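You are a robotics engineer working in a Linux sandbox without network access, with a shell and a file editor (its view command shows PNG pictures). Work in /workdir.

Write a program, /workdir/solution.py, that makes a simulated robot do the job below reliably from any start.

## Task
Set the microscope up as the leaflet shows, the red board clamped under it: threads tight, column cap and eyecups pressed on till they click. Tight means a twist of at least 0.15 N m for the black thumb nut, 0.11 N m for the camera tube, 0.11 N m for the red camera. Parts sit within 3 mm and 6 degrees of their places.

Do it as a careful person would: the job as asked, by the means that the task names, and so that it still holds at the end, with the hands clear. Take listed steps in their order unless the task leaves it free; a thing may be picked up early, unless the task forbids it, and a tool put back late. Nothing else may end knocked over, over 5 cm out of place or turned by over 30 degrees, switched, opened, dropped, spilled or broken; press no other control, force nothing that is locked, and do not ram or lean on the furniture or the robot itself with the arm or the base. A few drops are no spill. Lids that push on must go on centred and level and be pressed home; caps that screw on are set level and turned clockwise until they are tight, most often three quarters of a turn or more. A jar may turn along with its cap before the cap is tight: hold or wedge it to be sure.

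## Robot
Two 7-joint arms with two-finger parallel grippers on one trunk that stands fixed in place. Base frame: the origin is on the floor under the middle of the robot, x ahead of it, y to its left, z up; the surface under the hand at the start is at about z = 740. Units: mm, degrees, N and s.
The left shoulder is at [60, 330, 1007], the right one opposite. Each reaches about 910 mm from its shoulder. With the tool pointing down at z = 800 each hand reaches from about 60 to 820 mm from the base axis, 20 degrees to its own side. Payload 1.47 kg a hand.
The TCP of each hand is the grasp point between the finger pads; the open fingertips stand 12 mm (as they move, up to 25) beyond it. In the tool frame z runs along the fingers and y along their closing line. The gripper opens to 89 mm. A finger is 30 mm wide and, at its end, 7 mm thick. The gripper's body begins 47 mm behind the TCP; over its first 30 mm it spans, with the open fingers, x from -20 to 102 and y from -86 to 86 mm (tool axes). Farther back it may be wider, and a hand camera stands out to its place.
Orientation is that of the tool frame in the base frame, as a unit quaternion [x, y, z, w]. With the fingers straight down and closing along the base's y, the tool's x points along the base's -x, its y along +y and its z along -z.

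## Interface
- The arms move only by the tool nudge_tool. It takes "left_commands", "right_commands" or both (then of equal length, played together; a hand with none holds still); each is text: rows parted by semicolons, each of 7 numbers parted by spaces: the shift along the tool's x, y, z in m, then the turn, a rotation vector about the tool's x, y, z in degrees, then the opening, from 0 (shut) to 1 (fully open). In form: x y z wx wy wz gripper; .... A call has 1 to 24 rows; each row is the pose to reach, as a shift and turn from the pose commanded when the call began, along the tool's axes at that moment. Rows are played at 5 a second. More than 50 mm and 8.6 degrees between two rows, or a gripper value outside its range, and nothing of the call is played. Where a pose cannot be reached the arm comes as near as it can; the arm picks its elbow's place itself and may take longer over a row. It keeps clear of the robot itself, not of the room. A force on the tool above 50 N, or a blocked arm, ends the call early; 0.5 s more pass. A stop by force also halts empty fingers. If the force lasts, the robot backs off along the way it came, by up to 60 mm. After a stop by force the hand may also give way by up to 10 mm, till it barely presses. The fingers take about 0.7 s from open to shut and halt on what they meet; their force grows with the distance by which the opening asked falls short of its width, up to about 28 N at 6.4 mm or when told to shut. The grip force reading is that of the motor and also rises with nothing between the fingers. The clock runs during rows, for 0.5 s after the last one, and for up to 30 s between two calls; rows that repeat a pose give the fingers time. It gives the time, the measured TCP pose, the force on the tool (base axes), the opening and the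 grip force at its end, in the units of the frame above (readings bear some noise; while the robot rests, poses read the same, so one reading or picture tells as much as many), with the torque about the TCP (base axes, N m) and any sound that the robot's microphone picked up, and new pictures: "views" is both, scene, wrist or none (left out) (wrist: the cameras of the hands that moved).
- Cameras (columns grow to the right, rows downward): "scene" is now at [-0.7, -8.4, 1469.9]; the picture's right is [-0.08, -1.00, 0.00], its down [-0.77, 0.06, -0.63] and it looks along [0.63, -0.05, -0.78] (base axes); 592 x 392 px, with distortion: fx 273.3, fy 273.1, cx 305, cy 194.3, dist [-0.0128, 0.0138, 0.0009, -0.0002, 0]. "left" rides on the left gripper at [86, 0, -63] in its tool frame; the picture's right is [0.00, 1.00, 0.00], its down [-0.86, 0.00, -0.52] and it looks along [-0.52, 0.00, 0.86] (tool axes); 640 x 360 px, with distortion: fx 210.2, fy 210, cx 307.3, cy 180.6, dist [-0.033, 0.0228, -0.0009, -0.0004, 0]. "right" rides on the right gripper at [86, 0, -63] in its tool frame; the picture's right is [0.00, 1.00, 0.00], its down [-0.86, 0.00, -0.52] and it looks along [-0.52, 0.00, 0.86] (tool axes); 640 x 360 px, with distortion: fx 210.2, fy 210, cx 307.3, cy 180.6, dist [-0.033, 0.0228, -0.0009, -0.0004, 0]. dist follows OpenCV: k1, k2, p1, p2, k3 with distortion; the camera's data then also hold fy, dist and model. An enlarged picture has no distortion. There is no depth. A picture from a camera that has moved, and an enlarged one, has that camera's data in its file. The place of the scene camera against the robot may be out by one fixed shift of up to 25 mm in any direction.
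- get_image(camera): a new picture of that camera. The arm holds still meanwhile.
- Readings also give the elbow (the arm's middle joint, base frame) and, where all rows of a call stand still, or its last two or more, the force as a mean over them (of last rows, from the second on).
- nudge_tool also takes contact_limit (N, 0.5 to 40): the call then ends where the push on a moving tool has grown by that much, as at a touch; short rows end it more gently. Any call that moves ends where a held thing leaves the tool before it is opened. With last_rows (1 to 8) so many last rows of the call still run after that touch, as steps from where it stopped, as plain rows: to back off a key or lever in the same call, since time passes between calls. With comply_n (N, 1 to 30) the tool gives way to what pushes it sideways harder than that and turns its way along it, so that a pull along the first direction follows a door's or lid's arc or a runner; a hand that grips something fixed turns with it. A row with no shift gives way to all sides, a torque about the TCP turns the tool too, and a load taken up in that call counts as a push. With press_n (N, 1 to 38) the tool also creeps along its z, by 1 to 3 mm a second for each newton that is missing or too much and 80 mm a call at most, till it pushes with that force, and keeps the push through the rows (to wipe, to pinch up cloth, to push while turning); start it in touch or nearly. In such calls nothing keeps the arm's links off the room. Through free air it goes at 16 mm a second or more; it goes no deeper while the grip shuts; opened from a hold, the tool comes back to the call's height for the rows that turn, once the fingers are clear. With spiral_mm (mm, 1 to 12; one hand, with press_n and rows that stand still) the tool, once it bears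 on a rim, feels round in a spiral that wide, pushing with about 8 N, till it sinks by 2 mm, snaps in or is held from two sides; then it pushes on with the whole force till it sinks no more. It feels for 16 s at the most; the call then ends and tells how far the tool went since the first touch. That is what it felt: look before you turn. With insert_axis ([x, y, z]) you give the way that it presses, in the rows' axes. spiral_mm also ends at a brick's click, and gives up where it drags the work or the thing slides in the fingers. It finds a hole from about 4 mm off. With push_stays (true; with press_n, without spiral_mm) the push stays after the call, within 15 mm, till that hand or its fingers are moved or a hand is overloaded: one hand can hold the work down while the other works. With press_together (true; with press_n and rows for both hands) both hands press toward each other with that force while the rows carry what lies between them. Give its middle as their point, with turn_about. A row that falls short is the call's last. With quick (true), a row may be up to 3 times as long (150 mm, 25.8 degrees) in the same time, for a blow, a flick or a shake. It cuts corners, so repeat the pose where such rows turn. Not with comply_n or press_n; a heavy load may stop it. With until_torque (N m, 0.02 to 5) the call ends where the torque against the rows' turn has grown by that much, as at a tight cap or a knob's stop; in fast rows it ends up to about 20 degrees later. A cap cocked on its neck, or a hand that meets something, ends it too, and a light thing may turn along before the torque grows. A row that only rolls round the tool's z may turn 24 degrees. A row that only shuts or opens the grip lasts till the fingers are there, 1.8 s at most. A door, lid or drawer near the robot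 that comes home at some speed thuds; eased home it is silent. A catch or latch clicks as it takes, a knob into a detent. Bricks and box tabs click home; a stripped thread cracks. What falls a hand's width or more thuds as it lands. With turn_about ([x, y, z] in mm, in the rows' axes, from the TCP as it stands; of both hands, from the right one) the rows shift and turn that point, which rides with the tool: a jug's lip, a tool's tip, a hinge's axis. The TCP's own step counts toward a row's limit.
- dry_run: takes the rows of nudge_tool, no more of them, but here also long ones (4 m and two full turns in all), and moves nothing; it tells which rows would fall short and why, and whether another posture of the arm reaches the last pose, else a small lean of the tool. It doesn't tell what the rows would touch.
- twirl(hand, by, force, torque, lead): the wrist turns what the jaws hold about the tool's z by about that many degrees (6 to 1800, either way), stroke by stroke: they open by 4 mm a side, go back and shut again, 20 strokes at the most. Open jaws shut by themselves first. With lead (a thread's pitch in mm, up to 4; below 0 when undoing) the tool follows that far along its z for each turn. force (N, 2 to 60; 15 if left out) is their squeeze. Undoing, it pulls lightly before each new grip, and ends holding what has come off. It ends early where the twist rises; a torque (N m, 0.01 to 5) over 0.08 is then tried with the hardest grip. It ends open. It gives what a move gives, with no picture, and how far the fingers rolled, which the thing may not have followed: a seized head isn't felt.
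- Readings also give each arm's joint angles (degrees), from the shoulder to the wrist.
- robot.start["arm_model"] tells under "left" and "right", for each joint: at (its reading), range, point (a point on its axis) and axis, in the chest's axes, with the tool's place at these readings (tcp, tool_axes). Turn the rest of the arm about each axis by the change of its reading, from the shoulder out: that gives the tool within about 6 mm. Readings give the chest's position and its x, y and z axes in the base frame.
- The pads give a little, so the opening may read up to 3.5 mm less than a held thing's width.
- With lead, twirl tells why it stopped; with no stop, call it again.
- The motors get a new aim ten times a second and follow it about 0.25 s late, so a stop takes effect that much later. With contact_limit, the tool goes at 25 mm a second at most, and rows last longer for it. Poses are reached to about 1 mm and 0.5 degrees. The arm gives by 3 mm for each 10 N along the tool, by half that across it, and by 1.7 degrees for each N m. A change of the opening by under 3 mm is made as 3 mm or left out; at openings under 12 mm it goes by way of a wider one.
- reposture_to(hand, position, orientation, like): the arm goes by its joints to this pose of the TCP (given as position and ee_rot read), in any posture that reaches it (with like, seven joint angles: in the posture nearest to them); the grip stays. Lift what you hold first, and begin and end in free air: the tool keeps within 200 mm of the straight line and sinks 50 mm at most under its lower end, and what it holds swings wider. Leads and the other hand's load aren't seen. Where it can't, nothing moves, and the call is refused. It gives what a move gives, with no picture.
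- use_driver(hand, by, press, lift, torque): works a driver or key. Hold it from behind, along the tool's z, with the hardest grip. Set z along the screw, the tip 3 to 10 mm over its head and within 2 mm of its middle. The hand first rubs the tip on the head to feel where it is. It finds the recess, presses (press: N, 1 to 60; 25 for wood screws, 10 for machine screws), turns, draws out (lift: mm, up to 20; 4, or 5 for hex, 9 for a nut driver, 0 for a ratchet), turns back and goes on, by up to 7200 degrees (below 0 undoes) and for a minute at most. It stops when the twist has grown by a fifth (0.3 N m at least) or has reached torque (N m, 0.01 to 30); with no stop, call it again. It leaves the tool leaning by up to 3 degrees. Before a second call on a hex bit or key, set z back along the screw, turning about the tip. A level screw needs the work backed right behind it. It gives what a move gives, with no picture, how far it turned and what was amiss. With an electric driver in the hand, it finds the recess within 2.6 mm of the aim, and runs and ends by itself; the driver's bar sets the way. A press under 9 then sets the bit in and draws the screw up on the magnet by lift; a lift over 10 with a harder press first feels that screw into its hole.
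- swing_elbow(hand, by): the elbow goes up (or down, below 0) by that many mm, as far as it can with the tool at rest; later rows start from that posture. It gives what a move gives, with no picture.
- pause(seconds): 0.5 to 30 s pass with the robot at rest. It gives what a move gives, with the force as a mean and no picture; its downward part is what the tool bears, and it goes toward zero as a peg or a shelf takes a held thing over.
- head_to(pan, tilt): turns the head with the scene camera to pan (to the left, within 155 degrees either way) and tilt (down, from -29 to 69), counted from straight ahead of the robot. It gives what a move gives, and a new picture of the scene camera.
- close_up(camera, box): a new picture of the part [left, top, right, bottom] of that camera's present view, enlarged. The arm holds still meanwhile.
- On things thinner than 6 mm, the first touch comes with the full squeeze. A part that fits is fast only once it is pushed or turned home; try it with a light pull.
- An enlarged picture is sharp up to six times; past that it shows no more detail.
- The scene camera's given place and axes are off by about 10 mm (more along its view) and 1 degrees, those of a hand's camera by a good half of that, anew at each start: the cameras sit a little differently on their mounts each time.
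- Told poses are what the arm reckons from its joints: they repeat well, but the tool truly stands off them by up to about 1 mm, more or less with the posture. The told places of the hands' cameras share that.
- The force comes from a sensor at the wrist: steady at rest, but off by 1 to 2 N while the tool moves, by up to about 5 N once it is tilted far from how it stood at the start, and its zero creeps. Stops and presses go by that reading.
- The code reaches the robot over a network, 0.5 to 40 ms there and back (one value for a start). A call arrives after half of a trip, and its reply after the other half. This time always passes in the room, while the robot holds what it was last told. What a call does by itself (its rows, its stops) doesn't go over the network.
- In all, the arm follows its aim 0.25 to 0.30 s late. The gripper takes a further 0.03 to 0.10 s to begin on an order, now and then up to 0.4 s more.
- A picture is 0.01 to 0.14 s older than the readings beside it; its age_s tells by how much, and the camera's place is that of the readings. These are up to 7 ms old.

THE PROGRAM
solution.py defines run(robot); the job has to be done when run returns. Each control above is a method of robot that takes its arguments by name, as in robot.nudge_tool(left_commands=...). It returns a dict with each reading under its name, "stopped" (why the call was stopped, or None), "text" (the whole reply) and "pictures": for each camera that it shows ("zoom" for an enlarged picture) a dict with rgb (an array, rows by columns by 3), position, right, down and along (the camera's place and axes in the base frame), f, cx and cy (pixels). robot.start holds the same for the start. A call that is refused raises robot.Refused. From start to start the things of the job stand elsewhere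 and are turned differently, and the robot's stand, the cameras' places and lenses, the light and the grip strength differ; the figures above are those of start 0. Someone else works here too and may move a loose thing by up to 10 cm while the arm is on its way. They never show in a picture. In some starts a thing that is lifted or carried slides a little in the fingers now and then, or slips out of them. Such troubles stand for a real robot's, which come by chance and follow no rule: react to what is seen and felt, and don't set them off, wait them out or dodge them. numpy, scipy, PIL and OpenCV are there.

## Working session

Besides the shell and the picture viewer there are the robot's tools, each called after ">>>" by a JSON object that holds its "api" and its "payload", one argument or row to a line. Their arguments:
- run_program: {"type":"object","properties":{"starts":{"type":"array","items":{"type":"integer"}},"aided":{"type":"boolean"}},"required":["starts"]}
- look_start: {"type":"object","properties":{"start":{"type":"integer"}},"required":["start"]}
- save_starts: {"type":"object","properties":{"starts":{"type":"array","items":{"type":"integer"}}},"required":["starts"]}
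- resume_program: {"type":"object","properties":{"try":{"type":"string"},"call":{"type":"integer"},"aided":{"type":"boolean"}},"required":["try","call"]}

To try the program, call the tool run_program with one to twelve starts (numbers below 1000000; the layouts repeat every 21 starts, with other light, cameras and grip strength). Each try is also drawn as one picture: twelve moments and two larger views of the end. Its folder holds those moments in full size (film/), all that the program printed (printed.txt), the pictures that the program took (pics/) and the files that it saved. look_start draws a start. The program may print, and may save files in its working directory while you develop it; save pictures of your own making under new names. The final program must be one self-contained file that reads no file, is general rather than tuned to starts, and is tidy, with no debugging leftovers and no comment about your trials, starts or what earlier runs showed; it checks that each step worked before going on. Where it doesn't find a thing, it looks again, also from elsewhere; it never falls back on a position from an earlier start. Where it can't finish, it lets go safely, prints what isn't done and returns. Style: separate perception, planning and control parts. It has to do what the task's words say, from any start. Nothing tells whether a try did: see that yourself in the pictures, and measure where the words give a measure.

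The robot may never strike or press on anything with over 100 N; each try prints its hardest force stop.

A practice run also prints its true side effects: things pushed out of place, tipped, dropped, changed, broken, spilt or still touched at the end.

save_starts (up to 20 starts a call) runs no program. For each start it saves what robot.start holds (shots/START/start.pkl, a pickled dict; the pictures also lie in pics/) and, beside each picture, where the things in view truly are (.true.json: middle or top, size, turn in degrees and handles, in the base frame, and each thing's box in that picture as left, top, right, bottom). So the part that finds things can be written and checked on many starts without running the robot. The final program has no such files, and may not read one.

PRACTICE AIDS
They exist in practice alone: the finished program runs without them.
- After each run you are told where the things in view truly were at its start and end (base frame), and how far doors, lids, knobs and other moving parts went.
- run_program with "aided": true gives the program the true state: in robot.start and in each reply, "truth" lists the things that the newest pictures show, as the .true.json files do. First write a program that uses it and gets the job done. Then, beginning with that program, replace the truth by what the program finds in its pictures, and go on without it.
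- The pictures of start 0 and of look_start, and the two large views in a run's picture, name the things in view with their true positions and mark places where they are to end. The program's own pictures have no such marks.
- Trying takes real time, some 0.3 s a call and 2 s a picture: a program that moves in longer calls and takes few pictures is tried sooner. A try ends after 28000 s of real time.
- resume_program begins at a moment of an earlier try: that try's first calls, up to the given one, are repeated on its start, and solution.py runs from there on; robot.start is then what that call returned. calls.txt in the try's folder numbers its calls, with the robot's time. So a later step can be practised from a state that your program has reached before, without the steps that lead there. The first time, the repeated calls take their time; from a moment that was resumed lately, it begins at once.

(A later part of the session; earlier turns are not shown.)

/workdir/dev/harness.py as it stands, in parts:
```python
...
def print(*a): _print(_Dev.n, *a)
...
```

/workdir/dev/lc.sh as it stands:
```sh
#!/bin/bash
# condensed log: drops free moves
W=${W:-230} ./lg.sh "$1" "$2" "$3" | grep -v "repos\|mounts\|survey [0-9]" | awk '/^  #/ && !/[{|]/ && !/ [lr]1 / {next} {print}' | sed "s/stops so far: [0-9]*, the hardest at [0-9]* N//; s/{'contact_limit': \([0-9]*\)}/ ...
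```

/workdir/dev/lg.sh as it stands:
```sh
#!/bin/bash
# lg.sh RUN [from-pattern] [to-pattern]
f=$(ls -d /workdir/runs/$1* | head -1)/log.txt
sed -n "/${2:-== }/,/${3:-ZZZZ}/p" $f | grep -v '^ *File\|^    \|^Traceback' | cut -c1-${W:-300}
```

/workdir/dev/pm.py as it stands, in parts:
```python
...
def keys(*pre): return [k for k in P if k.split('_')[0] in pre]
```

```bash
cd /workdir/dev; W=210 ./lc.sh 018_start9 "== sleeve" | head -70
```

```text
== sleeve  call 419  real 1166s
 plan 1.8s sleeve left w38 g27/2.2 (481,141,740 l27 r51 o52)>(698,60,770 l28 r207 o45)
 refit sleeve True (481.7 143.1 795.0) tilt 0.0 d (-0.1 1.3 -0.0) a1.1 q(0.81 0.67) s75
 refit sleeve True (481.8 142.7 795.0) tilt 0.0 d (0.1 -0.4 -0.0) a0.0 q(0.76 0.67) s76
  #425 t854 l11 p(491.9 150.8 845.6) F(-0.2 -0.1 2.0) T(0.11 -0.11 0.00) w52.0 g0 c6 
  #426 t856 l1 p(492.1 150.4 845.5) F(-0.2 -0.2 1.9) T(0.13 -0.07 -0.01) w38.0 g28  
  #427 t858 l8 p(491.6 151.1 885.3) F(0.0 -0.1 0.8) T(0.12 -0.11 -0.01) w38.0 g28 c18 
 held True (0.8 -0.1 1.2 -0.2 0.0 -0.1) q(0.77) s77
 stand True base (600.4 58.0 740.0 -0.0 0.0 -0.1) q(0.64) s79
  #433 t874 l21 p(683.9 59.8 963.8) F(3.5 1.7 -3.5) T(0.06 -0.02 0.08) w38.0 g28 c5 row12 TOUCH
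 lower left 87.6
  #434 t875 l1 p(683.9 59.7 963.8) F(0.3 3.6 -2.7) T(0.09 0.02 0.04) w38.0 g28  
  #435 t890 l3 p(683.6 60.7 883.6) F(1.3 -0.4 -2.9) T(0.06 -0.01 0.06) w38.0 g28 {'press_n': 10, 'spiral_mm': 4} the left tool went since the first touch: [-0.4, 0.9, -14.9]
  #436 t891 l1 p(683.6 60.6 883.6) F(1.8 -0.6 -3.5) T(0.08 -0.02 0.06) w38.0 g28  
  #437 t909 l3 p(683.3 59.9 874.3) F(12.4 2.6 4.3) T(-0.16 0.05 -0.20) w38.0 g27 {'press_n': 10, 'spiral_mm': 4} the left tool went since the first touch: [-0.4, -0.4, -0.6]
 insert True (0.0 2.1 -2.0)
  #444 t917 l1 p(683.1 59.9 874.1) F(1.1 -0.3 -2.1) T(0.03 0.01 0.04) w45.2 g0  
 placed sleeve (0.0 0.0 0.0 -0.0 -0.0 -0.0) q(0.00) s80
 placed sleeve (-0.6 -1.7 -0.3 -2.2 0.3 0.0) q(0.74) s81
 !! TROUBLE it does not sit in its place
 check felt (4.0 1.8 -1.4 -0.2 -2.2 0.1) seen (2.3 2.4 -0.3 0.1 0.0 0.2) at (699.8 60.2 824.7)
  #450 t927 l1 p(595.9 59.8 929.0) F(0.7 -0.2 -3.4) T(0.03 -0.27 0.04) w88.8 g0  
  #451 t930 l6 p(560.6 60.3 964.3) F(1.0 -0.4 -3.5) T(0.05 -0.24 0.05) w88.8 g0 c15 
 stand True base (601.4 61.6 739.8 -0.0 0.0 0.1) q(0.45) s93
 plan 1.4s sleeve left w38 g27/2.8 (699,60,769 l27 r208 o52)>(698,61,769 l27 r207 o45)
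 refit sleeve True (697.8 59.3 824.1) tilt 0.0 d (-2.0 -0.9 -0.6) a0.1 q(0.83 0.73) s106
 refit sleeve True (697.9 58.3 823.9) tilt 0.0 d (0.1 -0.9 -0.2) a0.1 q(0.63 0.52) s107
  #487 t992 l11 p(681.8 58.5 878.1) F(1.0 -0.4 -2.1) T(0.05 0.01 0.05) w52.0 g0 c6 
  #488 t994 l1 p(682.0 59.9 878.3) F(0.5 2.3 -1.6) T(0.04 -0.02 0.05) w38.0 g28  
  #489 t999 l24 p(682.1 59.7 995.5) F(0.8 2.6 -3.7) T(0.13 0.02 0.04) w38.0 g28 c18 
  #490 t1004 l19 p(682.0 58.1 1089.6) F(1.0 0.0 -2.9) T(0.00 0.01 0.01) w38.0 g27 c18 
  #491 t1004 l1 p(683.5 62.3 1090.7) F(0.9 -0.3 -2.8) T(0.04 0.03 0.03) w38.0 g27  
 held True (0.9 -0.1 0.1 -0.3 -0.2 -0.1) q(0.80) s108
 stand True base (601.1 58.5 740.0 -0.0 0.0 0.1) q(0.74) s110
  #495 t1014 l21 p(681.6 60.0 930.5) F(2.0 2.7 -3.2) T(0.00 0.05 0.03) w38.0 g28 c5 row13 TOUCH
 lower left 51.4
  #496 t1014 l1 p(681.6 60.0 930.5) F(3.8 3.3 -3.1) T(0.01 0.04 0.00) w38.0 g27  
  #497 t1036 l3 p(681.4 60.2 878.1) F(9.3 -3.0 3.3) T(0.00 0.28 -0.12) w38.0 g27 {'press_n': 10, 'spiral_mm': 4} the left tool went since the first touch: [-0.4, 0.5, -0.3]
 insert True (-0.0 1.8 -1.0)
  #504 t1045 l1 p(681.2 60.1 878.0) F(1.1 -0.2 -1.9) T(0.03 0.02 0.02) w45.2 g0  
 placed sleeve (0.0 0.0 0.0 -0.0 0.0 0.0) q(0.00) s111
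 placed sleeve (-0.7 0.2 -1.5 -0.4 0.0 -0.5) q(0.74) s112
 !! TROUBLE it does not sit in its place
 check felt (1.9 1.9 -0.6 -0.0 -1.1 0.7) seen (2.1 2.6 -1.5 -0.0 -0.6 0.2) at (699.6 61.2 823.5)
  #510 t1056 l1 p(595.5 60.2 930.1) F(1.1 0.2 -3.3) T(-0.01 -0.21 0.00) w88.8 g0  
  #511 t1058 l5 p(559.8 59.8 964.7) F(1.1 0.2 -3.2) T(-0.02 -0.20 0.00) w88.8 g0 c15 
 stand True base (602.1 61.2 739.9 0.0 -0.0 -0.0) q(0.41) s124
 plan 0.9s sleeve left w38 g27/2.2 (700,61,768 l28 r208 o52)>(699,61,769 l28 r207 o45)
 refit sleeve True (697.5 59.8 823.8) tilt 0.0 d (-2.1 -1.4 0.3) a0.7 q(0.86 0.78) s137
 refit sleeve True (695.8 59.8 823.8) tilt 0.0 d (-1.7 -0.0 -0.0) a0.1 q(0.78 0.00) s138
  #546 t1123 l1 p(666.3 59.5 904.3) F(0.8 -0.2 -2.1) T(0.04 -0.03 0.03) w52.0 g0  
  #547 t1126 l11 p(683.1 58.7 874.6) F(0.7 -0.2 -1.9) T(0.04 -0.02 0.03) w52.0 g0 c6 
  #548 t1128 l1 p(682.9 59.8 873.9) F(0.0 2.6 -1.2) T(0.32 0.08 0.04) w38.0 g28  
  #549 t1133 l24 p(682.8 60.2 992.1) F(1.0 0.1 -3.0) T(0.07 0.01 0.03) w38.0 g28 c18 
  #550 t1137 l19 p(682.5 59.7 1084.5) F(1.0 0.0 -3.0) T(0.00 0.00 0.02) w38.0 g28 c18 
  #551 t1138 l1 p(686.1 61.5 1085.9) F(1.1 -0.1 -3.3) T(0.02 -0.02 0.02) w38.0 g28  
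 held True (2.5 -0.2 1.1 -0.1 -0.1 -0.0) q(0.73) s139
 stand True base (601.2 58.3 740.0 -0.0 0.0 -0.1) q(0.74) s141
  #555 t1146 l21 p(682.8 59.8 946.8) F(1.5 2.4 -3.4) T(-0.01 0.01 0.02) w38.0 g28 c5 row12 TOUCH
 lower left 71.9
  #556 t1147 l1 p(682.8 59.8 946.8) F(1.1 2.6 -3.3) T(-0.01 -0.01 0.03) w38.0 g28  
  #557 t1170 l3 p(682.5 60.0 873.8) F(-0.7 2.1 4.9) T(-0.11 -0.15 0.06) w38.0 g28 {'press_n': 10, 'spiral_mm': 4} the left tool went since the first touch: [-0.3, 0.0, -0.3]
 insert True (-0.0 2.1 -1.0)
  #564 t1178 l1 p(682.8 61.5 873.8) F(0.9 0.2 -1.9) T(-0.02 -0.01 0.00) w45.2 g0  
 placed sleeve (0.0 -0.0 -0.0 -0.0 0.0 0.0) q(0.00) s142
 placed sleeve (-0.2 -0.4 -0.9 -2.1 -0.1 0.3) q(0.78) s143
 !! TROUBLE it does not sit in its place
 check felt (0.9 2.9 -0.8 0.1 -0.4 0.2) seen (0.5 3.1 -0.9 0.1 1.8 0.4) at (700.4 61.1 824.0)
  #570 t1188 l1 p(594.9 60.3 928.7) F(1.1 0.2 -3.1) T(0.00 -0.21 0.00) w88.8 g0  
  #571 t1191 l5 p(559.7 60.6 964.0) F(1.3 0.3 -3.3) T(0.00 -0.18 0.00) w88.8 g0 c15 
```

```bash
cd /workdir; python3 -c "
import json
d=json.load(open('shots/9/pics/000_scene.true.json'))
print(d.keys()); print(d['things'][0]); print([t['name'] for t in d['things']])
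"; cat runs/018_start9/printed.txt; grep -n " stand \| survey \|mounts" runs/018_start9/log.txt | cut -c1-150
```

```text
dict_keys(['time_s', 'things'])
{'name': 'blue board holder', 'centre': [674.0, -164.0, 757.0], 'size': [128.0, 52.0, 35.0], 'yaw': -96.0, 'tilt': 0, 'foot_top_z': [740.0, 775.0], 'box': [328, 174, 365, 189]}
['blue board holder', 'red logic board', 'toe clamp', 'toe clamp', 'height sleeve', 'focus arm', 'zoom body', 'binocular head', 'eyepiece', 'eyepiece', 'spot lamp', 'spot lamp', 'black thumb nut', 'black thumb nut', 'column cap', 'rubber eyecup']
449 sleeve: it does not sit in its place
509 sleeve: it does not sit in its place
569 sleeve: it does not sit in its place
607 sleeve: it is not where it was
669 sleeve: it does not sit in its place
729 sleeve: it does not sit in its place
733 Stopped: it does not sit in its place.
733 Not done: sleeve; arm; cap; zoom; head; left eyepiece; right eyepiece; left eyecup; right eyecup; tube; camera; left lamp; right lamp
733 calls 733 placed 6 real 1991s
21: survey 174s False 24 leaflet(952 -237 870) t0; tray(528 -228 748) t0; nest(528 280 752) t0; rest(738 444 749) t0; board(567 -135 755) t0; camera(7
22: mounts ['(1.20 -0.20 -4.84 -0.07 0.45 0.18)', '(4.61 0.07 -10.67 0.36 -0.05 0.49)']
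43: survey 29s True 24 leaflet(952 -237 870) t0; tray(528 -228 748) t0; nest(528 280 752) t0; rest(738 444 749) t0; board(567 -135 755) t0; camera(784
44: mounts ['(1.20 -0.20 -4.84 -0.07 0.45 0.18)', '(4.61 0.07 -10.67 0.36 -0.05 0.49)']
57: stand True base (602.1 59.5 740.2 -0.0 0.0 -0.1) q(0.58) shot 38
80: stand True base (601.9 60.1 740.2 -0.0 0.0 -0.2) q(0.52) shot 44
107: stand True base (601.3 60.4 740.1 0.0 -0.0 -0.0) q(0.51) shot 51
135: stand True base (601.8 60.0 740.1 -0.0 -0.0 -0.3) q(0.49) shot 58
164: stand True base (601.6 59.7 740.0 0.0 0.0 -0.3) q(0.52) shot 65
189: stand True base (601.9 60.3 740.1 0.0 -0.0 -0.2) q(0.42) shot 72
219: stand True base (600.4 58.0 740.0 -0.0 0.0 -0.1) q(0.64) shot 79
262: stand True base (601.4 61.6 739.8 -0.0 0.0 0.1) q(0.45) shot 93
263: survey 7s True 24 leaflet(952 -237 870) t0; tray(528 -228 748) t0; nest(528 280 752) t0; rest(738 444 749) t0; camera(784 -311 762) t0; lamp(827 
264: mounts ['(1.20 -0.20 -4.84 -0.07 0.45 0.18)', '(4.61 0.07 -10.67 0.36 -0.05 0.49)']
277: stand True base (601.1 58.5 740.0 -0.0 0.0 0.1) q(0.74) shot 110
318: stand True base (602.1 61.2 739.9 0.0 -0.0 -0.0) q(0.41) shot 124
319: survey 21s False 24 leaflet(952 -237 870) t0; tray(528 -228 748) t0; nest(528 280 752) t0; rest(738 444 749) t0; camera(784 -311 762) t0; lamp(82
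320: mounts ['(1.20 -0.20 -4.84 -0.07 0.45 0.18)', '(4.61 0.07 -10.67 0.36 -0.05 0.49)']
333: stand True base (601.2 58.3 740.0 -0.0 0.0 -0.1) q(0.74) shot 141
378: stand True base (603.0 61.0 739.7 0.0 -0.0 0.0) q(0.46) shot 153
379: survey 15s False 24 leaflet(952 -237 870) t0; tray(528 -228 748) t0; nest(528 280 752) t0; rest(738 444 749) t0; camera(784 -311 762) t0; eyepiec
380: mounts ['(1.20 -0.20 -4.84 -0.07 0.45 0.18)', '(4.61 0.07 -10.67 0.36 -0.05 0.49)']
407: stand True base (601.6 61.4 739.9 -0.0 0.0 0.1) q(0.41) shot 177
408: survey 7s True 24 leaflet(952 -237 870) t0; tray(528 -228 748) t0; nest(528 280 752) t0; rest(738 444 749) t0; camera(784 -311 762) t0; lamp(761 
409: mounts ['(1.20 -0.20 -4.84 -0.07 0.45 0.18)', '(4.61 0.07 -10.67 0.36 -0.05 0.49)']
422: stand True base (600.8 58.3 740.0 -0.0 0.0 0.0) q(0.69) shot 194
465: stand True base (601.9 60.8 739.8 0.0 -0.0 -0.1) q(0.44) shot 208
466: survey 6s False 24 leaflet(952 -237 870) t0; tray(528 -228 748) t0; nest(528 280 752) t0; rest(738 444 749) t0; camera(784 -311 762) t0; lamp(761
467: mounts ['(1.20 -0.20 -4.84 -0.07 0.45 0.18)', '(4.61 0.07 -10.67 0.36 -0.05 0.49)']
480: stand True base (601.2 58.3 740.0 -0.0 0.0 0.1) q(0.72) shot 225
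```

View /workdir/runs/018_start9/film.png

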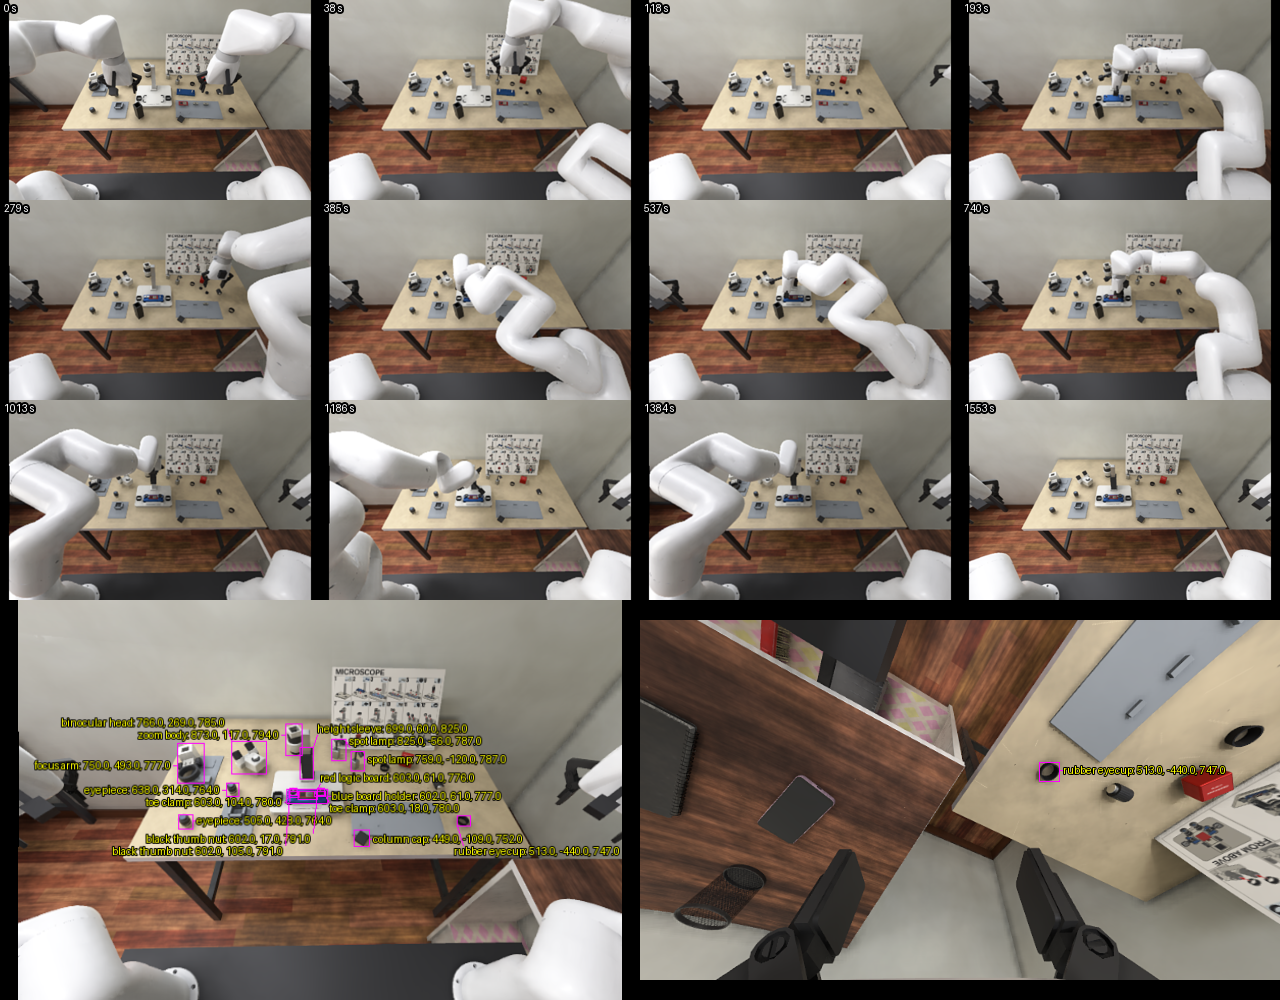

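```bash
cd /workdir/dev; W=330 ./lc.sh 018_start0 "== left nut" "== sleeve" | head -50; echo; W=330 ./lc.sh 018_start5 "== right nut" "== sleeve" | head -30
```

```text
== left nut  call 149  real 398s
 plan 3.8s nut left w24 g42/2.3 (813,-66,740 l42 r156 o38)>(602,-45,784 l42 r206 o31)
 refit nut True (812.8 -64.9 746.5) tilt 0.0 d (-0.4 1.1 -0.0) a0.0 q(0.72 0.71) s61
 refit nut True (812.8 -65.2 746.5) tilt 0.0 d (0.0 -0.2 -0.0) a0.0 q(0.73 0.76) s62
  #155 t319 l11 p(806.2 -59.8 769.8) F(-0.5 1.4 2.3) T(0.01 0.11 -0.04) w37.6 g0 c6 
  #156 t320 l1 p(806.2 -59.8 769.8) F(-0.4 1.4 2.2) T(0.00 0.11 -0.05) w23.9 g27  
  #157 t322 l9 p(807.2 -59.1 809.3) F(-0.3 1.3 2.3) T(0.02 0.13 -0.04) w23.9 g28 c18 
 held True (0.1 0.1 0.2 -0.0 -0.2 -0.0) q(0.79) s63
 stand True base (600.4 -89.6 739.9 -0.0 0.0 0.0) q(0.60) s65
 placed holder (-0.1 0.1 0.0 0.0 -0.0 -0.2) q(0.62) s66
  #162 t332 l14 p(592.4 -43.3 819.5) F(2.0 1.5 2.8) T(-0.23 0.15 -0.21) w23.5 g28 c5 row9 TOUCH
 lower left 5.5
 insert True (1.0 -0.9 5.5)
 screw calls 162-164 strokes 0 angle 36 went (-0.0 0.0 0.0) twists 16 23 F 
  #165 t336 l1 p(595.5 -39.3 820.4) F(-0.6 1.5 2.2) T(0.00 0.09 -0.04) w30.9 g0  
 placed nut (0.3 -0.1 0.5 -1.0 -0.1 -0.0) q(0.57) s67
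 check felt (1.1 -1.0 5.6 -0.1 -0.3 0.0) seen (0.8 -1.1 0.5 0.6 0.4 0.0) at (600.8 -45.9 790.6)
== right nut  call 169  real 436s
 plan 5.4s nut right w24 g0/0.3 (498,-592,740 l0 r247 o38)>(600,-132,784 l0 r49 o31)
 refit nut True (498.4 -591.1 746.5) tilt 0.0 d (0.1 1.1 -0.0) a0.0 q(0.72 0.71) s68
 refit nut True (498.3 -591.2 746.5) tilt 0.0 d (-0.1 -0.0 -0.0) a0.0 q(0.73 0.72) s69
  #175 t359 r1 p(498.8 -590.4 804.8) F(0.5 -0.3 0.3) T(0.02 0.03 0.01) w38.0 g0  
  #176 t361 r11 p(498.5 -591.6 769.9) F(-0.1 -0.3 0.0) T(0.04 -0.03 0.02) w38.0 g0 c6 
  #177 t363 r1 p(498.5 -591.6 769.9) F(-0.1 -0.2 0.0) T(0.02 -0.03 0.02) w0.0 g22  
 !! TROUBLE the fingers did not get hold of it
  #178 t364 r1 p(498.5 -591.6 769.9) F(-0.1 -0.2 0.1) T(0.02 -0.03 0.02) w10.1 g0  
  #179 t366 r5 p(497.9 -591.7 820.5) F(0.0 -0.3 -0.3) T(0.03 -0.01 0.01) w10.1 g0 c15 
 stand True base (601.1 -90.2 740.0 0.0 -0.0 -0.0) q(0.52) s81
 plan 4.6s nut right w24 g0/0.3 (543,-564,740 l0 r238 o38)>(600,-133,784 l0 r49 o31)
 refit nut True (544.1 -564.1 746.5) tilt 0.0 d (0.7 0.3 -0.0) a0.0 q(0.67 0.68) s94
 refit nut True (544.3 -564.0 746.5) tilt 0.0 d (0.1 0.2 -0.0) a0.0 q(0.71 0.70) s95
  #216 t426 r1 p(544.6 -564.0 805.9) F(0.2 0.1 -0.2) T(-0.03 0.01 0.01) w38.0 g0  
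  #217 t429 r11 p(544.6 -564.2 770.0) F(0.3 0.1 -0.1) T(-0.04 0.03 0.00) w38.0 g0 c6 
  #218 t430 r1 p(544.6 -564.1 770.1) F(0.2 0.1 0.2) T(-0.02 0.00 0.01) w23.1 g28  
  #219 t432 r9 p(544.0 -563.8 810.5) F(0.3 0.0 -0.4) T(-0.01 0.03 0.00) w23.1 g28 c18 
 held True (-1.9 -0.1 1.2 0.0 2.3 -0.0) q(0.73) s96
 stand True base (601.1 -89.9 739.8 0.0 0.0 0.1) q(0.42) s98
 placed holder (-1.2 -0.2 -0.2 -0.3 0.5 0.9) q(0.45) s99
  #225 t446 r14 p(600.1 -132.6 820.9) F(2.3 -0.1 0.1) T(0.01 -0.07 0.01) w23.1 g28 c5 row9 TOUCH
 lower left 5.4
 insert True (1.1 -0.9 5.4)
 screw calls 225-333 strokes 24 angle 27 went (-0.3 -1.9 -6.0) twists -5 8 8 11 10 9 13 12 14 16 16 18 23 F (2 -2 0) (3 -0 0) (-0 -0 0) (0 0 0) (-3 1 1)
  #334 t654 r1 p(601.9 -133.4 815.1) F(0.2 -0.2 -0.4) T(0.02 0.02 0.00) w30.4 g0  
 placed nut (-0.8 1.6 -0.4 -0.6 -0.1 0.1) q(0.61) s100
 check felt (2.8 -2.2 -0.5 -0.2 -0.3 0.0) seen (1.2 -1.3 -0.4 -0.6 -0.7 0.0) at (601.9 -134.2 790.7)
== sleeve  call 338  real 775s

== right nut  call 460  real 884s
 plan 9.8s nut right w24 g7/5.6 (440,-359,740 l8 r172 o38)>(465,75,740 l8 r211 o38)
 refit nut True (443.1 -358.3 750.6) tilt 45.8 d (2.1 1.5 4.1) a45.8 q(0.25 0.18 0.23 0.29 0.23 0.65 0.63 0.64 0.60) s68
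 plan 3.1s nut right w24 g34/2.0 (447,-358,746 l10 r-5 o31)>(601,16,783 l34 r79 o31)
 refit nut True (440.7 -358.7 750.6) tilt 45.3 d (-2.4 -0.4 -0.0) a0.6 q(0.61 0.28 0.72) s69
 refit nut True (440.7 -359.0 750.6) tilt 46.6 d (0.1 -0.2 0.0) a1.4 q(0.61 0.28 0.85) s70
  #469 t714 r11 p(427.0 -358.8 772.2) F(0.2 -0.3 0.5) T(0.05 0.04 0.01) w31.3 g0 c6 
  #470 t715 r1 p(426.8 -359.0 772.1) F(0.1 -0.4 0.3) T(0.07 0.03 0.01) w23.2 g27  
  #471 t718 r8 p(426.7 -359.1 811.4) F(0.3 -0.4 0.0) T(0.06 0.05 0.00) w23.2 g28 c18 
 held True (0.2 0.0 0.7 -0.0 -0.9 -0.0) q(0.72) s71
 stand True base (601.7 59.8 739.9 -0.0 0.0 -0.0) q(0.59) s73
 placed holder (0.0 0.7 0.0 -0.4 -0.3 0.0) q(0.55) s74
  #476 t729 r14 p(604.9 11.6 823.0) F(0.1 -0.1 1.2) T(0.00 0.00 0.01) w23.2 g27 c5 row8 TOUCH
 lower left 7.2
 insert True (-0.3 0.2 7.2)
 screw calls 476-517 strokes 3 angle 9 went (0.5 -0.1 -0.7) twists 4 6 6 9 8 9 9 6 7 7 1 3 1 2 3 6 11 8 8 8 8 5 6 2 2 3 3 4 1 1 3 F (1 -0 -0) (0 0 -1) (1 -0 -0) (0 0 -1) (0 0 1)
  #518 t776 r1 p(604.4 10.4 822.5) F(0.1 -0.1 0.8) T(-0.04 -0.01 0.01) w31.5 g0  
 placed nut (-0.8 -1.7 0.5 0.5 0.0 -0.0) q(0.65) s75
 check felt (0.2 0.3 6.4 0.0 0.0 0.0) seen (0.0 -1.6 0.5 0.4 0.2 0.0) at (601.9 15.2 790.4)
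== sleeve  call 522  real 1044s
```

```bash
cd /workdir; cat src/30_views.py
```

```text
# =====================================================================================
# Perception: pictures, and the fit of a shape's edges to them
# =====================================================================================

class Camera:
    """A hand's camera. Its offset (base axes) and its mount correct the place that it is told to have."""

    SIZE = np.array([640, 360])

    def __init__(self, picture, tool):
        self.focal, self.middle = picture['f'], np.array([picture['cx'], picture['cy']])
        self.offset = (tool @ HAND_CAMERA)[:3, 3] - picture['position']
        self.mount, self.table_colour = pose(), None

    def box_round(self, points):
        """The part of its picture that shows these points of the tool's frame."""
        local = carry(inverse(HAND_CAMERA @ self.mount), points)
        pixels = (self.middle + self.focal * local[:, :2] / np.maximum(local[:, 2:], 20)).clip(0, self.SIZE)
        half = np.clip((np.ptp(pixels, axis=0) / self.SIZE).max(), 1 / 6, 0.9) * self.SIZE / 2
        middle = ((pixels.min(axis=0) + pixels.max(axis=0)) / 2).clip(half, self.SIZE - half)
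        return [*(middle - half), *(middle + half)]


@lru_cache(maxsize=50)
def fingers_at(width):
    return Shape(finger_solids(width), 2.0)


class View:
    """An enlarged picture from a hand whose fingers, at this opening, cover a part of it."""

    def __init__(self, picture, camera, width):
        self.rgb, self.camera, self.mount = picture['rgb'], camera, camera.mount
        self.focal, self.middle = picture['f'], np.array([picture['cx'], picture['cy']])
        axes = np.array([picture['right'], picture['down'], picture['along']], float).T
        self.told = pose(picture['position'] + camera.offset, Rotation.from_matrix(axes).as_matrix())
        self.tool = self.told @ inverse(HAND_CAMERA)
        self.size, self.cover = np.array(self.rgb.shape[1::-1]), [Body(fingers_at(width), self.tool)]

    def uncovered(self):
        view = copy(self)
        view.cover = []
        return view

    @property
    def frame(self):
        return self.told @ self.mount

    @property
    def eye(self):
        return self.frame[:3, 3]

    def project(self, points):
        local = carry(inverse(self.frame), points)
        return self.middle + self.focal * local[..., :2] / np.maximum(local[..., 2:], 1.0)

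    def rays(self, pixels):
        local = np.c_[(pixels - self.middle) / self.focal, np.ones(len(pixels))]
        return local @ self.frame[:3, :3].T

    def holds(self, pixels, border=2):
        return np.all((pixels >= border) & (pixels <= self.size - 1 - border), axis=-1)

    def pixel_size(self, point):
        return carry(inverse(self.frame), point)[..., 2] / self.focal

    @cached_property
    def slopes(self):
        tone = cv2.GaussianBlur(np.sqrt(self.rgb.astype(np.float32) + 6), (0, 0), 0.9)
        red, green, blue = cv2.split(tone)
        tone = cv2.merge([(red + green + blue) / 3, 0.8 * (red - blue), 0.8 * (red - green)])
        return [cv2.Sobel(tone, cv2.CV_32F, dx, 1 - dx, scale=1 / 8) for dx in (1, 0)]

    def steps_across(self, pixels, normals, reach):
        """Offset and strength of the colour step at each pixel along each normal, and the rise in brightness."""
        offsets = np.arange(-reach - 1, reach + 2, dtype=np.float32)
        tangents = normals[:, ::-1] * (-1, 1)
        slopes = [0, 0]
        for side, axis in product((-1.5, 0, 1.5), (0, 1)):
            at = ((pixels + side * tangents)[:, None] + offsets[:, None] * normals[:, None]).astype(np.float32)
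            slopes[axis] += cv2.remap(self.slopes[axis], at, None, cv2.INTER_LINEAR) / 3
        rise, along = (slopes[0] * d[:, :1, None] + slopes[1] * d[:, 1:, None] for d in (normals, tangents))
        across, along = np.linalg.norm(rise, axis=2), np.linalg.norm(along, axis=2)
        before, here, after = across[:, :-2], across[:, 1:-1], across[:, 2:]
        strength = np.where((here >= before) & (here > after), here - 1.5 * along[:, 1:-1], 0).clip(min=0)
        exact = offsets[1:-1] + 0.5 * (before - after) / np.minimum(before - 2 * here + after, -1e-6)
        return exact, strength, rise[:, 1:-1, 0]


def visible_edges(body, view, others=()):
    """Indices, places, tangents and outward normals of the edge points in view, and which are contours."""
    rows = body.shape.edges
    point, first, second, radius = rows[:, :3], rows[:, 3:6], rows[:, 6:9], rows[:, 9]
    sight = unit(carry(inverse(body.frame), view.eye) - point)
    facing = np.array([np.sum(first * sight, axis=1), np.sum(second * sight, axis=1)])
    contour = facing[0] * facing[1] < 0
    crease = (facing.min(axis=0) > 0.15) & (radius < 1.6)
    mix = np.where(contour, np.abs(facing[::-1]), 1.0)
    out = unit(first * mix[0][:, None] + second * mix[1][:, None])
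    tangent = np.cross(first, second)
    local = point + radius[:, None] * out
    keep = np.flatnonzero((contour | crease) & (np.abs(np.sum(tangent * sight, axis=1)) < 0.93))
    keep = keep[view.holds(view.project(carry(body.frame, local[keep])), 4)]
    clear = local + 0.5 * out
    keep = keep[body.shape.distance(clear[keep]) > 0.02]
    for other in (body, *others, *view.cover):
        keep = keep[~other.hides(carry(body.frame, clear[keep]), view.eye)]
    return keep, local[keep], tangent[keep], out[keep], contour[keep]


class EdgeMatch:
    """The colour steps of one view that lie near a body's visible edges."""

    FAINT, CLEAR = 0.035, 0.25

    def __init__(self, body, view, reach, others=()):
        self.body, self.view = body, view
        self.index, self.local, tangents, outward, self.contour = visible_edges(body, view, others)
        self.scale = view.pixel_size(body.centre)
        if not len(self.local):
            return
        self.pixels, along, out = (view.project(carry(body.frame, self.local + 0.2 * way))
                                   for way in (0, tangents, outward))
        self.normals = unit(along - self.pixels)[:, ::-1] * (1, -1)
        self.normals[np.sum(self.normals * (out - self.pixels), axis=1) < 0] *= -1
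        offsets, strength, rise = view.steps_across(self.pixels, self.normals, int(np.clip(reach / self.scale, 3, 60)))
        dark = body.shape.edges[self.index, 10:] > 0
        strength[dark & np.where(self.contour[:, None], rise < -0.15, np.abs(rise) > 0.6)] = 0
        best = np.argsort(-strength, axis=1)[:, :5]
        self.offsets, strength = (np.take_along_axis(a, best, 1) for a in (offsets, strength))
        self.trust = np.clip((strength - self.FAINT) / (self.CLEAR - self.FAINT), 0, 1) ** 0.5

    def misfit(self, tolerance):
        """Offset (pixels) of the likeliest step from each edge point as it now projects, and its weight."""
        went = np.einsum('ij,ij->i', self.view.project(carry(self.body.frame, self.local)) - self.pixels, self.normals)
        offsets = self.offsets - went[:, None]
        weights = self.trust * np.exp(-0.5 * (offsets / max(tolerance / self.scale, 0.7)) ** 2)
        best = weights.argmax(axis=1)[:, None]
        return np.take_along_axis(offsets, best, 1)[:, 0], np.take_along_axis(weights, best, 1)[:, 0]

    def agreement(self, went, tolerance):
        """How many edge points would lie on steps, for each row of distances (pixels) that they might go."""
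        misses = (self.offsets - went[..., None]).astype(np.float32) / np.float32(max(tolerance / self.scale, 0.7))
        return (self.trust * np.exp(-0.5 * misses ** 2)).max(axis=2).sum(axis=1)

    def leverage(self, frame):
        """Pixels that each edge point moves for a unit twist of the body about the frame."""
        camera = self.view.frame
        points = carry(self.body.frame, self.local)
        seen = carry(inverse(camera), points)
        lean = -np.einsum('ij,ij->i', self.normals, seen[:, :2]) / seen[:, 2]
        pull = np.c_[self.normals, lean] * self.view.focal / seen[:, 2:] @ camera[:3, :3].T @ frame[:3, :3]
        return np.c_[pull, np.radians(np.cross(carry(inverse(frame), points), pull))]


COARSE_TO_FINE = ((6.0, 2.5), (3.0, 1.2), (1.6, 0.6), (1.0, 0.3))


class Unknown:
    """A frame that a fit may change: it is expected to stay within a spread (mm, degrees) about a pivot."""

    def __init__(self, spread, pivot):
        self.weight, self.pivot, self.went = 1 / np.square(spread), pivot, np.zeros(6)


class FreeBody(Unknown):
    def __init__(self, bodies, spread, pivot=None):
        super().__init__(spread, pose(bodies[0].centre) if pivot is None else pivot)
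        self.bodies = bodies

    def leverage(self, match):
        return match.leverage(self.pivot) * (match.body in self.bodies)

    def move(self, twist):
        for body in self.bodies:
            body.frame = self.pivot @ frame_of(twist) @ inverse(self.pivot) @ body.frame
        self.pivot = moved(self.pivot, self.pivot[:3, :3] @ twist[:3])


class FreeMount(Unknown):
    def __init__(self, mount):
        super().__init__((5, 5, 5, 0.4, 0.4, 0.4), mount)
        self.went = twist_of(mount)

    def leverage(self, match):
        return -match.leverage(match.view.frame) * (match.view.mount is self.pivot)

    def move(self, twist):
        self.pivot[:] = self.pivot @ frame_of(twist)


def edge_matches(sightings, reach, others):
    shown = list({body: None for body, _ in sightings}) + list(others)
    matches = [EdgeMatch(body, view, reach, [other for other in shown if other is not body]) for body, view in sightings]
    return [match for match in matches if len(match.local)]


def fit_edges(sightings, unknowns, others=(), stages=COARSE_TO_FINE):
    """Changes the unknowns till the edges of each (body, view) lie on colour steps; gives the share that do."""
    weight = np.concatenate([unknown.weight for unknown in unknowns])
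    support = []
    for reach, tolerance in stages:
        matches = edge_matches(sightings, reach, others)
        for _ in range(3):
            normal, support = np.diag(weight), []
            pull = -weight * np.concatenate([unknown.went for unknown in unknowns])
            for match in matches:
                offsets, trust = match.misfit(tolerance)
                leverage = np.hstack([unknown.leverage(match) for unknown in unknowns])
                weighted = leverage.T * trust / (4 * max(tolerance / match.scale, 1) ** 2)
                normal, pull = normal + weighted @ leverage, pull + weighted @ offsets
                support += list(trust)
            for unknown, twist in zip(unknowns, np.linalg.solve(normal, pull).reshape(-1, 6)):
                unknown.move(twist)
                unknown.went += twist
    return np.sum(support) / max(len(support), 20)


def scout_edges(bodies, views, spread, others, pivot=None):
    """Like fit_edges for bodies that move as one, but first tries many places, so as not to take a wrong edge."""
    sightings, free = list(product(bodies, views)), FreeBody(bodies, spread, pivot)
    matches, chance = edge_matches(sightings, 3 * max(spread[:3]), others), np.random.default_rng(0)
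    best = np.zeros((1, 6))
    for share, tolerance, count in ((1, 1.0, 700), (0.35, 0.7, 14), (0.15, 0.5, 10), (0.07, 0.35, 6)):
        tries = np.r_[best, best.repeat(count, axis=0) + chance.normal(size=(len(best) * count, 6)) * share * spread]
        score = sum(match.agreement(tries @ free.leverage(match).T, tolerance) for match in matches)
        best = tries[np.argsort(-(score + 1) * (1 - 0.01 * np.square(tries) @ free.weight))[:30]]
    free.move(best[0])
    free.went += best[0]
    return fit_edges(sightings, [free], others, COARSE_TO_FINE[2:] + COARSE_TO_FINE[3:])
```

```bash
cd /workdir/dev; W=250 ./lc.sh 018_start0 "== left eyecup" "== tube" | grep -v "stand True.*q(0.[345]" | head -120
```

```text
== left eyecup  call 660  real 1617s
 plan 5.3s eyecup right w35 g0/0.0 (455,-113,740 l0 r112 o49)>(535,-63,1049 l29 r199 o42)
 refit eyecup True (455.0 -112.7 747.0) tilt 0.0 d (-0.1 1.3 -0.0) a0.0 q(0.77 0.75) s230
 refit eyecup True (455.1 -113.1 747.0) tilt 0.0 d (0.1 -0.4 -0.0) a0.0 q(0.68 0.73) s231
  #666 t1406 r11 p(454.8 -112.9 767.5) F(0.0 0.6 -0.2) T(-0.10 -0.01 0.00) w48.7 g0 c6 
  #667 t1407 r1 p(454.9 -112.9 767.7) F(-0.2 0.5 0.5) T(-0.09 -0.03 0.00) w30.4 g0  
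  #668 t1410 r9 p(455.3 -113.2 807.5) F(0.0 0.5 -0.4) T(-0.10 0.00 0.01) w30.0 g0 c18 
 held False (-0.0 0.0 0.0 -0.0 0.0 0.0) q(0.06 0.09 0.19 0.00) s232
 !! TROUBLE it is not in the fingers
  #672 t1420 r1 p(506.1 -64.7 1100.8) F(0.2 0.5 -0.1) T(-0.08 0.00 -0.03) w38.9 g0  
  #673 t1423 r6 p(480.8 -65.8 1144.4) F(0.4 0.3 -0.1) T(-0.06 0.03 -0.02) w38.9 g0 c15 
 plan 5.9s eyecup right w35 g0/0.0 (454,-113,740 l0 r128 o49)>(535,-64,1049 l29 r200 o42)
 refit eyecup True (454.3 -112.8 747.0) tilt 0.0 d (0.0 1.1 -0.0) a0.0 q(0.79 0.76) s257
 refit eyecup True (454.5 -113.0 747.0) tilt 0.0 d (0.2 -0.3 -0.0) a0.0 q(0.71 0.74) s258
  #709 t1482 r11 p(454.6 -113.2 767.5) F(-0.1 0.4 -0.2) T(-0.08 -0.01 0.02) w49.6 g0 c6 
  #710 t1483 r1 p(454.5 -113.4 767.5) F(0.0 0.4 -0.1) T(-0.07 -0.01 0.02) w30.9 g0  
  #711 t1485 r9 p(454.3 -112.9 807.6) F(0.0 0.5 -0.3) T(-0.09 0.00 0.01) w30.4 g0 c18 
 held False (-0.0 0.0 0.0 0.0 -0.0 0.0) q(0.08 0.10 0.00 0.00) s259
 !! TROUBLE it is not in the fingers
  #715 t1496 r1 p(506.5 -65.5 1101.4) F(-0.1 0.2 0.0) T(-0.06 -0.01 -0.02) w39.3 g0  
  #716 t1499 r6 p(481.0 -66.6 1144.3) F(0.3 0.3 0.0) T(-0.06 0.05 -0.02) w39.7 g0 c15 
 plan 4.6s eyecup right w35 g0/0.0 (452,-114,740 l0 r101 o49)>(535,-64,1049 l29 r200 o42)
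 refit eyecup True (452.2 -112.6 747.0) tilt 0.0 d (0.2 1.5 -0.0) a0.0 q(0.78 0.76) s280
 refit eyecup True (452.5 -112.6 747.0) tilt 0.0 d (0.3 -0.1 -0.0) a0.0 q(0.71 0.71) s281
  #754 t1588 r11 p(452.5 -112.7 767.5) F(-0.1 0.3 0.3) T(-0.06 -0.02 0.02) w48.7 g0 c6 
  #755 t1589 r1 p(452.5 -112.9 767.5) F(-0.1 0.2 0.1) T(-0.05 -0.02 0.01) w30.4 g0  
  #756 t1592 r9 p(452.3 -112.7 807.5) F(-0.2 0.4 -0.2) T(-0.08 -0.05 0.01) w30.4 g1 c18 
 held True (-0.5 -0.1 1.2 0.0 0.6 -0.0) q(0.36 0.38 0.22 0.22) s282
 placed eyepiece (-0.0 -0.4 -0.2 -0.2 -0.1 -0.0) q(0.44) s285
  #761 t1606 r13 p(521.4 -63.4 1075.1) F(-0.6 0.3 1.0) T(-0.07 0.00 -0.02) w35.7 g17 c5 row13 TOUCH
 lower left 0.3
 insert True (0.2 0.3 0.5)
  #762 t1607 r5 p(522.2 -62.2 1074.9) F(-5.0 -0.3 6.2) T(-0.12 0.00 -0.05) w35.7 g16 {'press_n': 8} 
  #764 t1609 r1 p(522.6 -63.4 1072.5) F(0.2 0.3 0.3) T(-0.07 0.03 -0.01) w42.4 g0  
  #766 t1612 r1 p(501.7 -64.3 1108.6) F(-0.1 0.2 0.4) T(-0.06 0.00 -0.02) w25.6 g0  
  #768 t1617 r13 p(516.1 -63.1 1084.3) F(-0.6 0.1 1.0) T(-0.09 0.00 -0.04) w25.6 g0 c5 row13 TOUCH
 lower left 0.4
  #769 t1619 r10 p(517.6 -60.7 1083.7) F(-7.3 -0.5 11.4) T(-0.12 0.04 -0.05) w24.4 g1 {'press_n': 14} 
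  #770 t1622 r10 p(520.8 -58.7 1083.1) F(-13.6 -1.2 22.3) T(-0.20 0.14 -0.06) w27.3 g7 {'press_n': 26} heard: snap
 placed eyecup (-2.4 1.6 -0.9 0.6 -1.5 -0.0) q(0.75) s286
 placed eyecup (-1.0 1.5 -1.0 0.0 -2.1 0.0) q(0.50) s287
 !! TROUBLE it does not sit in its place
 check felt (-0.6 0.3 0.0 0.0 0.3 0.0) seen (-1.6 1.7 -1.0 0.0 -1.8 -0.0) at (533.1 -61.0 1055.4)
  #779 t1635 r1 p(461.5 -88.8 1130.5) F(0.2 0.4 0.4) T(-0.08 0.06 -0.02) w88.8 g0  
  #780 t1638 r6 p(428.5 -100.8 1166.2) F(-0.1 0.4 0.5) T(-0.09 0.03 -0.04) w88.8 g0 c15 
 plan 17.9s eyecup left w35 g7/0.8 (536,-61,1049 l27 r105 o49)>(535,-64,1049 l21 r48 o42)
 refit eyecup True (532.6 -60.3 1054.0) tilt 31.1 d (-0.6 0.7 -1.4) a0.9 q(0.81 0.36 0.82) s312
 refit eyecup True (532.4 -60.2 1054.1) tilt 30.5 d (-0.1 0.1 0.0) a0.6 q(0.82 0.32 0.81) s313
  #815 t1708 l1 p(506.8 -52.5 1106.6) F(-0.7 1.8 2.4) T(-0.22 0.06 -0.11) w48.7 g0  
  #816 t1711 l11 p(521.3 -57.6 1075.8) F(-0.7 1.3 2.2) T(-0.18 0.06 -0.10) w48.7 g0 c6 
  #817 t1712 l1 p(521.0 -57.7 1076.0) F(-0.8 1.2 2.3) T(-0.17 0.03 -0.09) w34.9 g16  
  #818 t1714 l7 p(505.2 -58.1 1102.6) F(-0.9 1.3 1.6) T(-0.17 0.05 -0.09) w34.9 g16 c18 
 held True (0.3 -0.0 0.1 0.0 -0.6 -0.0) q(0.71) s314
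 placed eyepiece (-1.5 0.8 -0.0 0.4 -0.1 0.0) q(0.22) s317
  #823 t1723 l13 p(522.4 -62.8 1077.3) F(-2.0 2.2 5.3) T(-0.20 -0.03 -0.07) w34.9 g16 c5 
 lower left -1.7
 insert True (1.3 -0.3 -1.2)
  #824 t1724 l5 p(522.5 -62.9 1077.3) F(-3.4 2.8 6.8) T(-0.18 0.01 -0.07) w34.9 g16 {'press_n': 8} 
  #826 t1727 l1 p(523.1 -62.3 1074.9) F(-0.9 0.9 1.7) T(-0.18 -0.03 -0.07) w41.6 g0  
  #830 t1733 l13 p(516.7 -63.0 1082.5) F(-3.5 2.2 5.4) T(-0.24 0.07 -0.13) w24.8 g0 c5 
 lower left -1.7
  #831 t1736 l10 p(517.3 -63.8 1082.5) F(-7.2 3.9 11.0) T(-0.20 0.12 -0.09) w25.2 g1 {'press_n': 14} 
  #832 t1738 l10 p(517.5 -65.1 1082.4) F(-16.5 6.9 20.6) T(0.01 0.21 0.06) w26.0 g4 {'press_n': 26} 
  #833 t1741 l10 p(518.3 -66.1 1082.8) F(-24.5 9.5 30.5) T(0.28 0.35 0.21) w26.9 g6 {'press_n': 38} 
  #839 t1748 l1 p(499.9 -63.5 1109.6) F(-0.8 1.6 2.4) T(-0.25 0.07 -0.13) w24.8 g0  
  #841 t1752 l13 p(516.7 -62.7 1082.3) F(-1.5 1.8 4.2) T(-0.30 0.08 -0.16) w24.8 g0 c5 
 lower left -1.9
  #842 t1755 l10 p(517.0 -63.4 1082.2) F(-6.5 3.7 10.4) T(-0.20 0.14 -0.10) w25.2 g1 {'press_n': 14} 
  #843 t1758 l10 p(517.2 -64.3 1082.1) F(-16.1 7.3 20.9) T(0.03 0.22 0.06) w26.0 g4 {'press_n': 26} 
  #844 t1760 l10 p(517.9 -65.2 1082.4) F(-23.8 9.9 30.6) T(0.27 0.27 0.21) w26.9 g6 {'press_n': 38} 
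  #849 t1766 l1 p(492.3 -61.8 1120.5) F(-0.6 1.7 2.4) T(-0.27 0.10 -0.15) w59.6 g0  
 placed eyecup (-0.1 0.5 -1.2 0.3 0.5 -0.0) q(0.86) s318
 check felt (0.4 0.4 -0.0 0.3 -0.2 -0.0) seen (0.3 -0.2 -1.2 -0.1 -0.7 0.0) at (531.1 -62.5 1055.6)
== right eyecup  call 852  real 2066s
 plan 2.6s eyecup right w35 g0/0.0 (578,-618,740 l0 r19 o49)>(536,-125,1049 l30 r194 o42)
 refit eyecup True (579.2 -617.6 747.0) tilt 0.0 d (0.2 0.6 0.0) a0.0 q(0.75 0.74) s319
 refit eyecup True (579.3 -618.2 747.0) tilt 0.0 d (0.1 -0.6 0.0) a0.0 q(0.69 0.69) s320
  #858 t1782 r11 p(579.7 -618.5 768.0) F(0.0 0.0 0.1) T(-0.03 0.01 0.02) w48.7 g0 c6 
  #859 t1783 r1 p(579.5 -618.6 768.3) F(-0.2 -0.3 1.0) T(-0.03 0.04 0.03) w30.4 g1  
  #860 t1785 r8 p(579.5 -618.5 807.6) F(-0.1 -0.1 0.0) T(-0.01 -0.01 0.02) w30.0 g0 c18 
 held False (-0.0 0.0 0.0 0.0 -0.0 -0.0) q(0.09 0.11 0.16 0.00) s321
 !! TROUBLE it is not in the fingers
  #864 t1794 r1 p(507.0 -125.2 1099.9) F(0.1 -0.3 0.2) T(0.00 0.03 0.03) w38.9 g0  
  #865 t1797 r6 p(482.0 -125.5 1142.9) F(0.1 -0.2 0.2) T(-0.02 0.03 0.02) w38.9 g0 c15 
 plan 2.6s eyecup right w35 g0/0.0 (579,-618,740 l0 r46 o49)>(537,-126,1049 l30 r193 o42)
 refit eyecup True (579.3 -617.0 747.0) tilt 0.0 d (-0.4 1.1 0.0) a0.0 q(0.74 0.74) s346
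 refit eyecup True (579.7 -617.7 747.0) tilt 0.0 d (0.3 -0.7 0.0) a0.0 q(0.66 0.71) s347
  #901 t1848 r11 p(579.4 -618.3 768.1) F(0.1 0.1 0.1) T(-0.04 0.02 0.03) w48.7 g0 c6 
  #902 t1849 r1 p(579.4 -618.3 768.1) F(0.2 0.0 0.5) T(-0.01 0.03 0.03) w30.0 g1  
  #903 t1851 r8 p(580.1 -617.6 807.2) F(0.2 0.5 0.1) T(-0.08 0.02 0.02) w29.6 g0 c18 
 held False (0.0 -0.0 0.0 -0.0 0.0 0.0) q(0.08 0.11 0.00 0.00) s348
 !! TROUBLE it is not in the fingers
  #906 t1859 r1 p(507.9 -126.0 1097.9) F(0.2 0.0 -0.2) T(-0.04 0.02 0.02) w38.9 g0  
  #907 t1862 r6 p(483.0 -126.2 1142.2) F(0.3 -0.4 0.1) T(0.02 0.05 0.04) w38.9 g0 c15 
 plan 2.4s eyecup right w35 g0/0.0 (578,-618,740 l0 r202 o49)>(537,-126,1049 l30 r193 o42)
  #941 t1948 r1 p(579.3 -619.3 907.9) F(0.3 0.3 -0.5) T(-0.06 0.05 0.05) w88.4 g0  
 refit eyecup True (579.0 -615.9 747.0) tilt 0.0 d (0.4 2.7 -0.0) a0.0 q(0.88 0.88) s369
 refit eyecup True (578.5 -615.9 747.0) tilt 0.0 d (-0.4 0.1 0.0) a0.0 q(0.81 0.90) s370
  #946 t1953 r11 p(578.1 -616.1 767.9) F(0.2 -0.2 0.1) T(-0.01 0.03 0.03) w49.6 g0 c6 
  #947 t1954 r1 p(578.3 -616.2 768.0) F(0.2 -0.2 1.4) T(-0.02 0.04 0.04) w27.9 g1  
  #948 t1956 r8 p(578.5 -615.6 807.6) F(0.1 -0.2 0.0) T(0.00 0.02 0.03) w27.9 g1 c18 
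 held True (-0.6 -0.0 0.3 0.0 0.2 -0.0) q(0.36 0.36 0.31 0.11) s371
 placed eyepiece (-0.8 -1.9 0.3 -0.0 -0.7 0.1) q(0.49) s374
  #953 t1970 r13 p(523.4 -124.0 1073.5) F(0.0 -0.4 0.6) T(-0.01 0.07 0.04) w34.9 g14 c5 row13 TOUCH
 lower left -0.3
 insert True (0.7 -0.4 0.1)
  #954 t1971 r5 p(523.8 -123.8 1073.5) F(-5.7 -2.3 6.4) T(-0.05 0.11 0.02) w34.9 g15 {'press_n': 8} 
  #956 t1974 r1 p(523.6 -124.0 1071.5) F(0.4 -0.4 0.3) T(0.01 0.07 0.06) w41.6 g0  
  #958 t1977 r1 p(501.5 -124.6 1107.5) F(0.4 -0.3 0.0) T(0.01 0.06 0.05) w24.8 g0  
  #960 t1981 r13 p(516.6 -123.9 1084.0) F(0.0 -0.2 0.7) T(-0.01 0.06 0.03) w24.8 g0 c5 row13 TOUCH
 lower left 1.3
  #961 t1984 r10 p(517.3 -123.4 1083.9) F(-9.7 -3.4 11.0) T(-0.11 0.15 -0.02) w25.2 g2 {'press_n': 14} 
  #962 t1986 r10 p(519.2 -123.4 1083.8) F(-17.6 -5.1 19.6) T(-0.28 0.25 -0.09) w26.5 g4 {'press_n': 26} heard: snap
 placed eyecup (1.0 -0.1 -0.2 0.2 0.3 -0.0) q(0.77) s375
 check felt (0.3 0.8 0.0 0.3 0.3 0.0) seen (1.3 0.8 -0.2 0.5 0.6 0.0) at (533.8 -124.8 1055.3)
== tube  call 970  real 2282s
```

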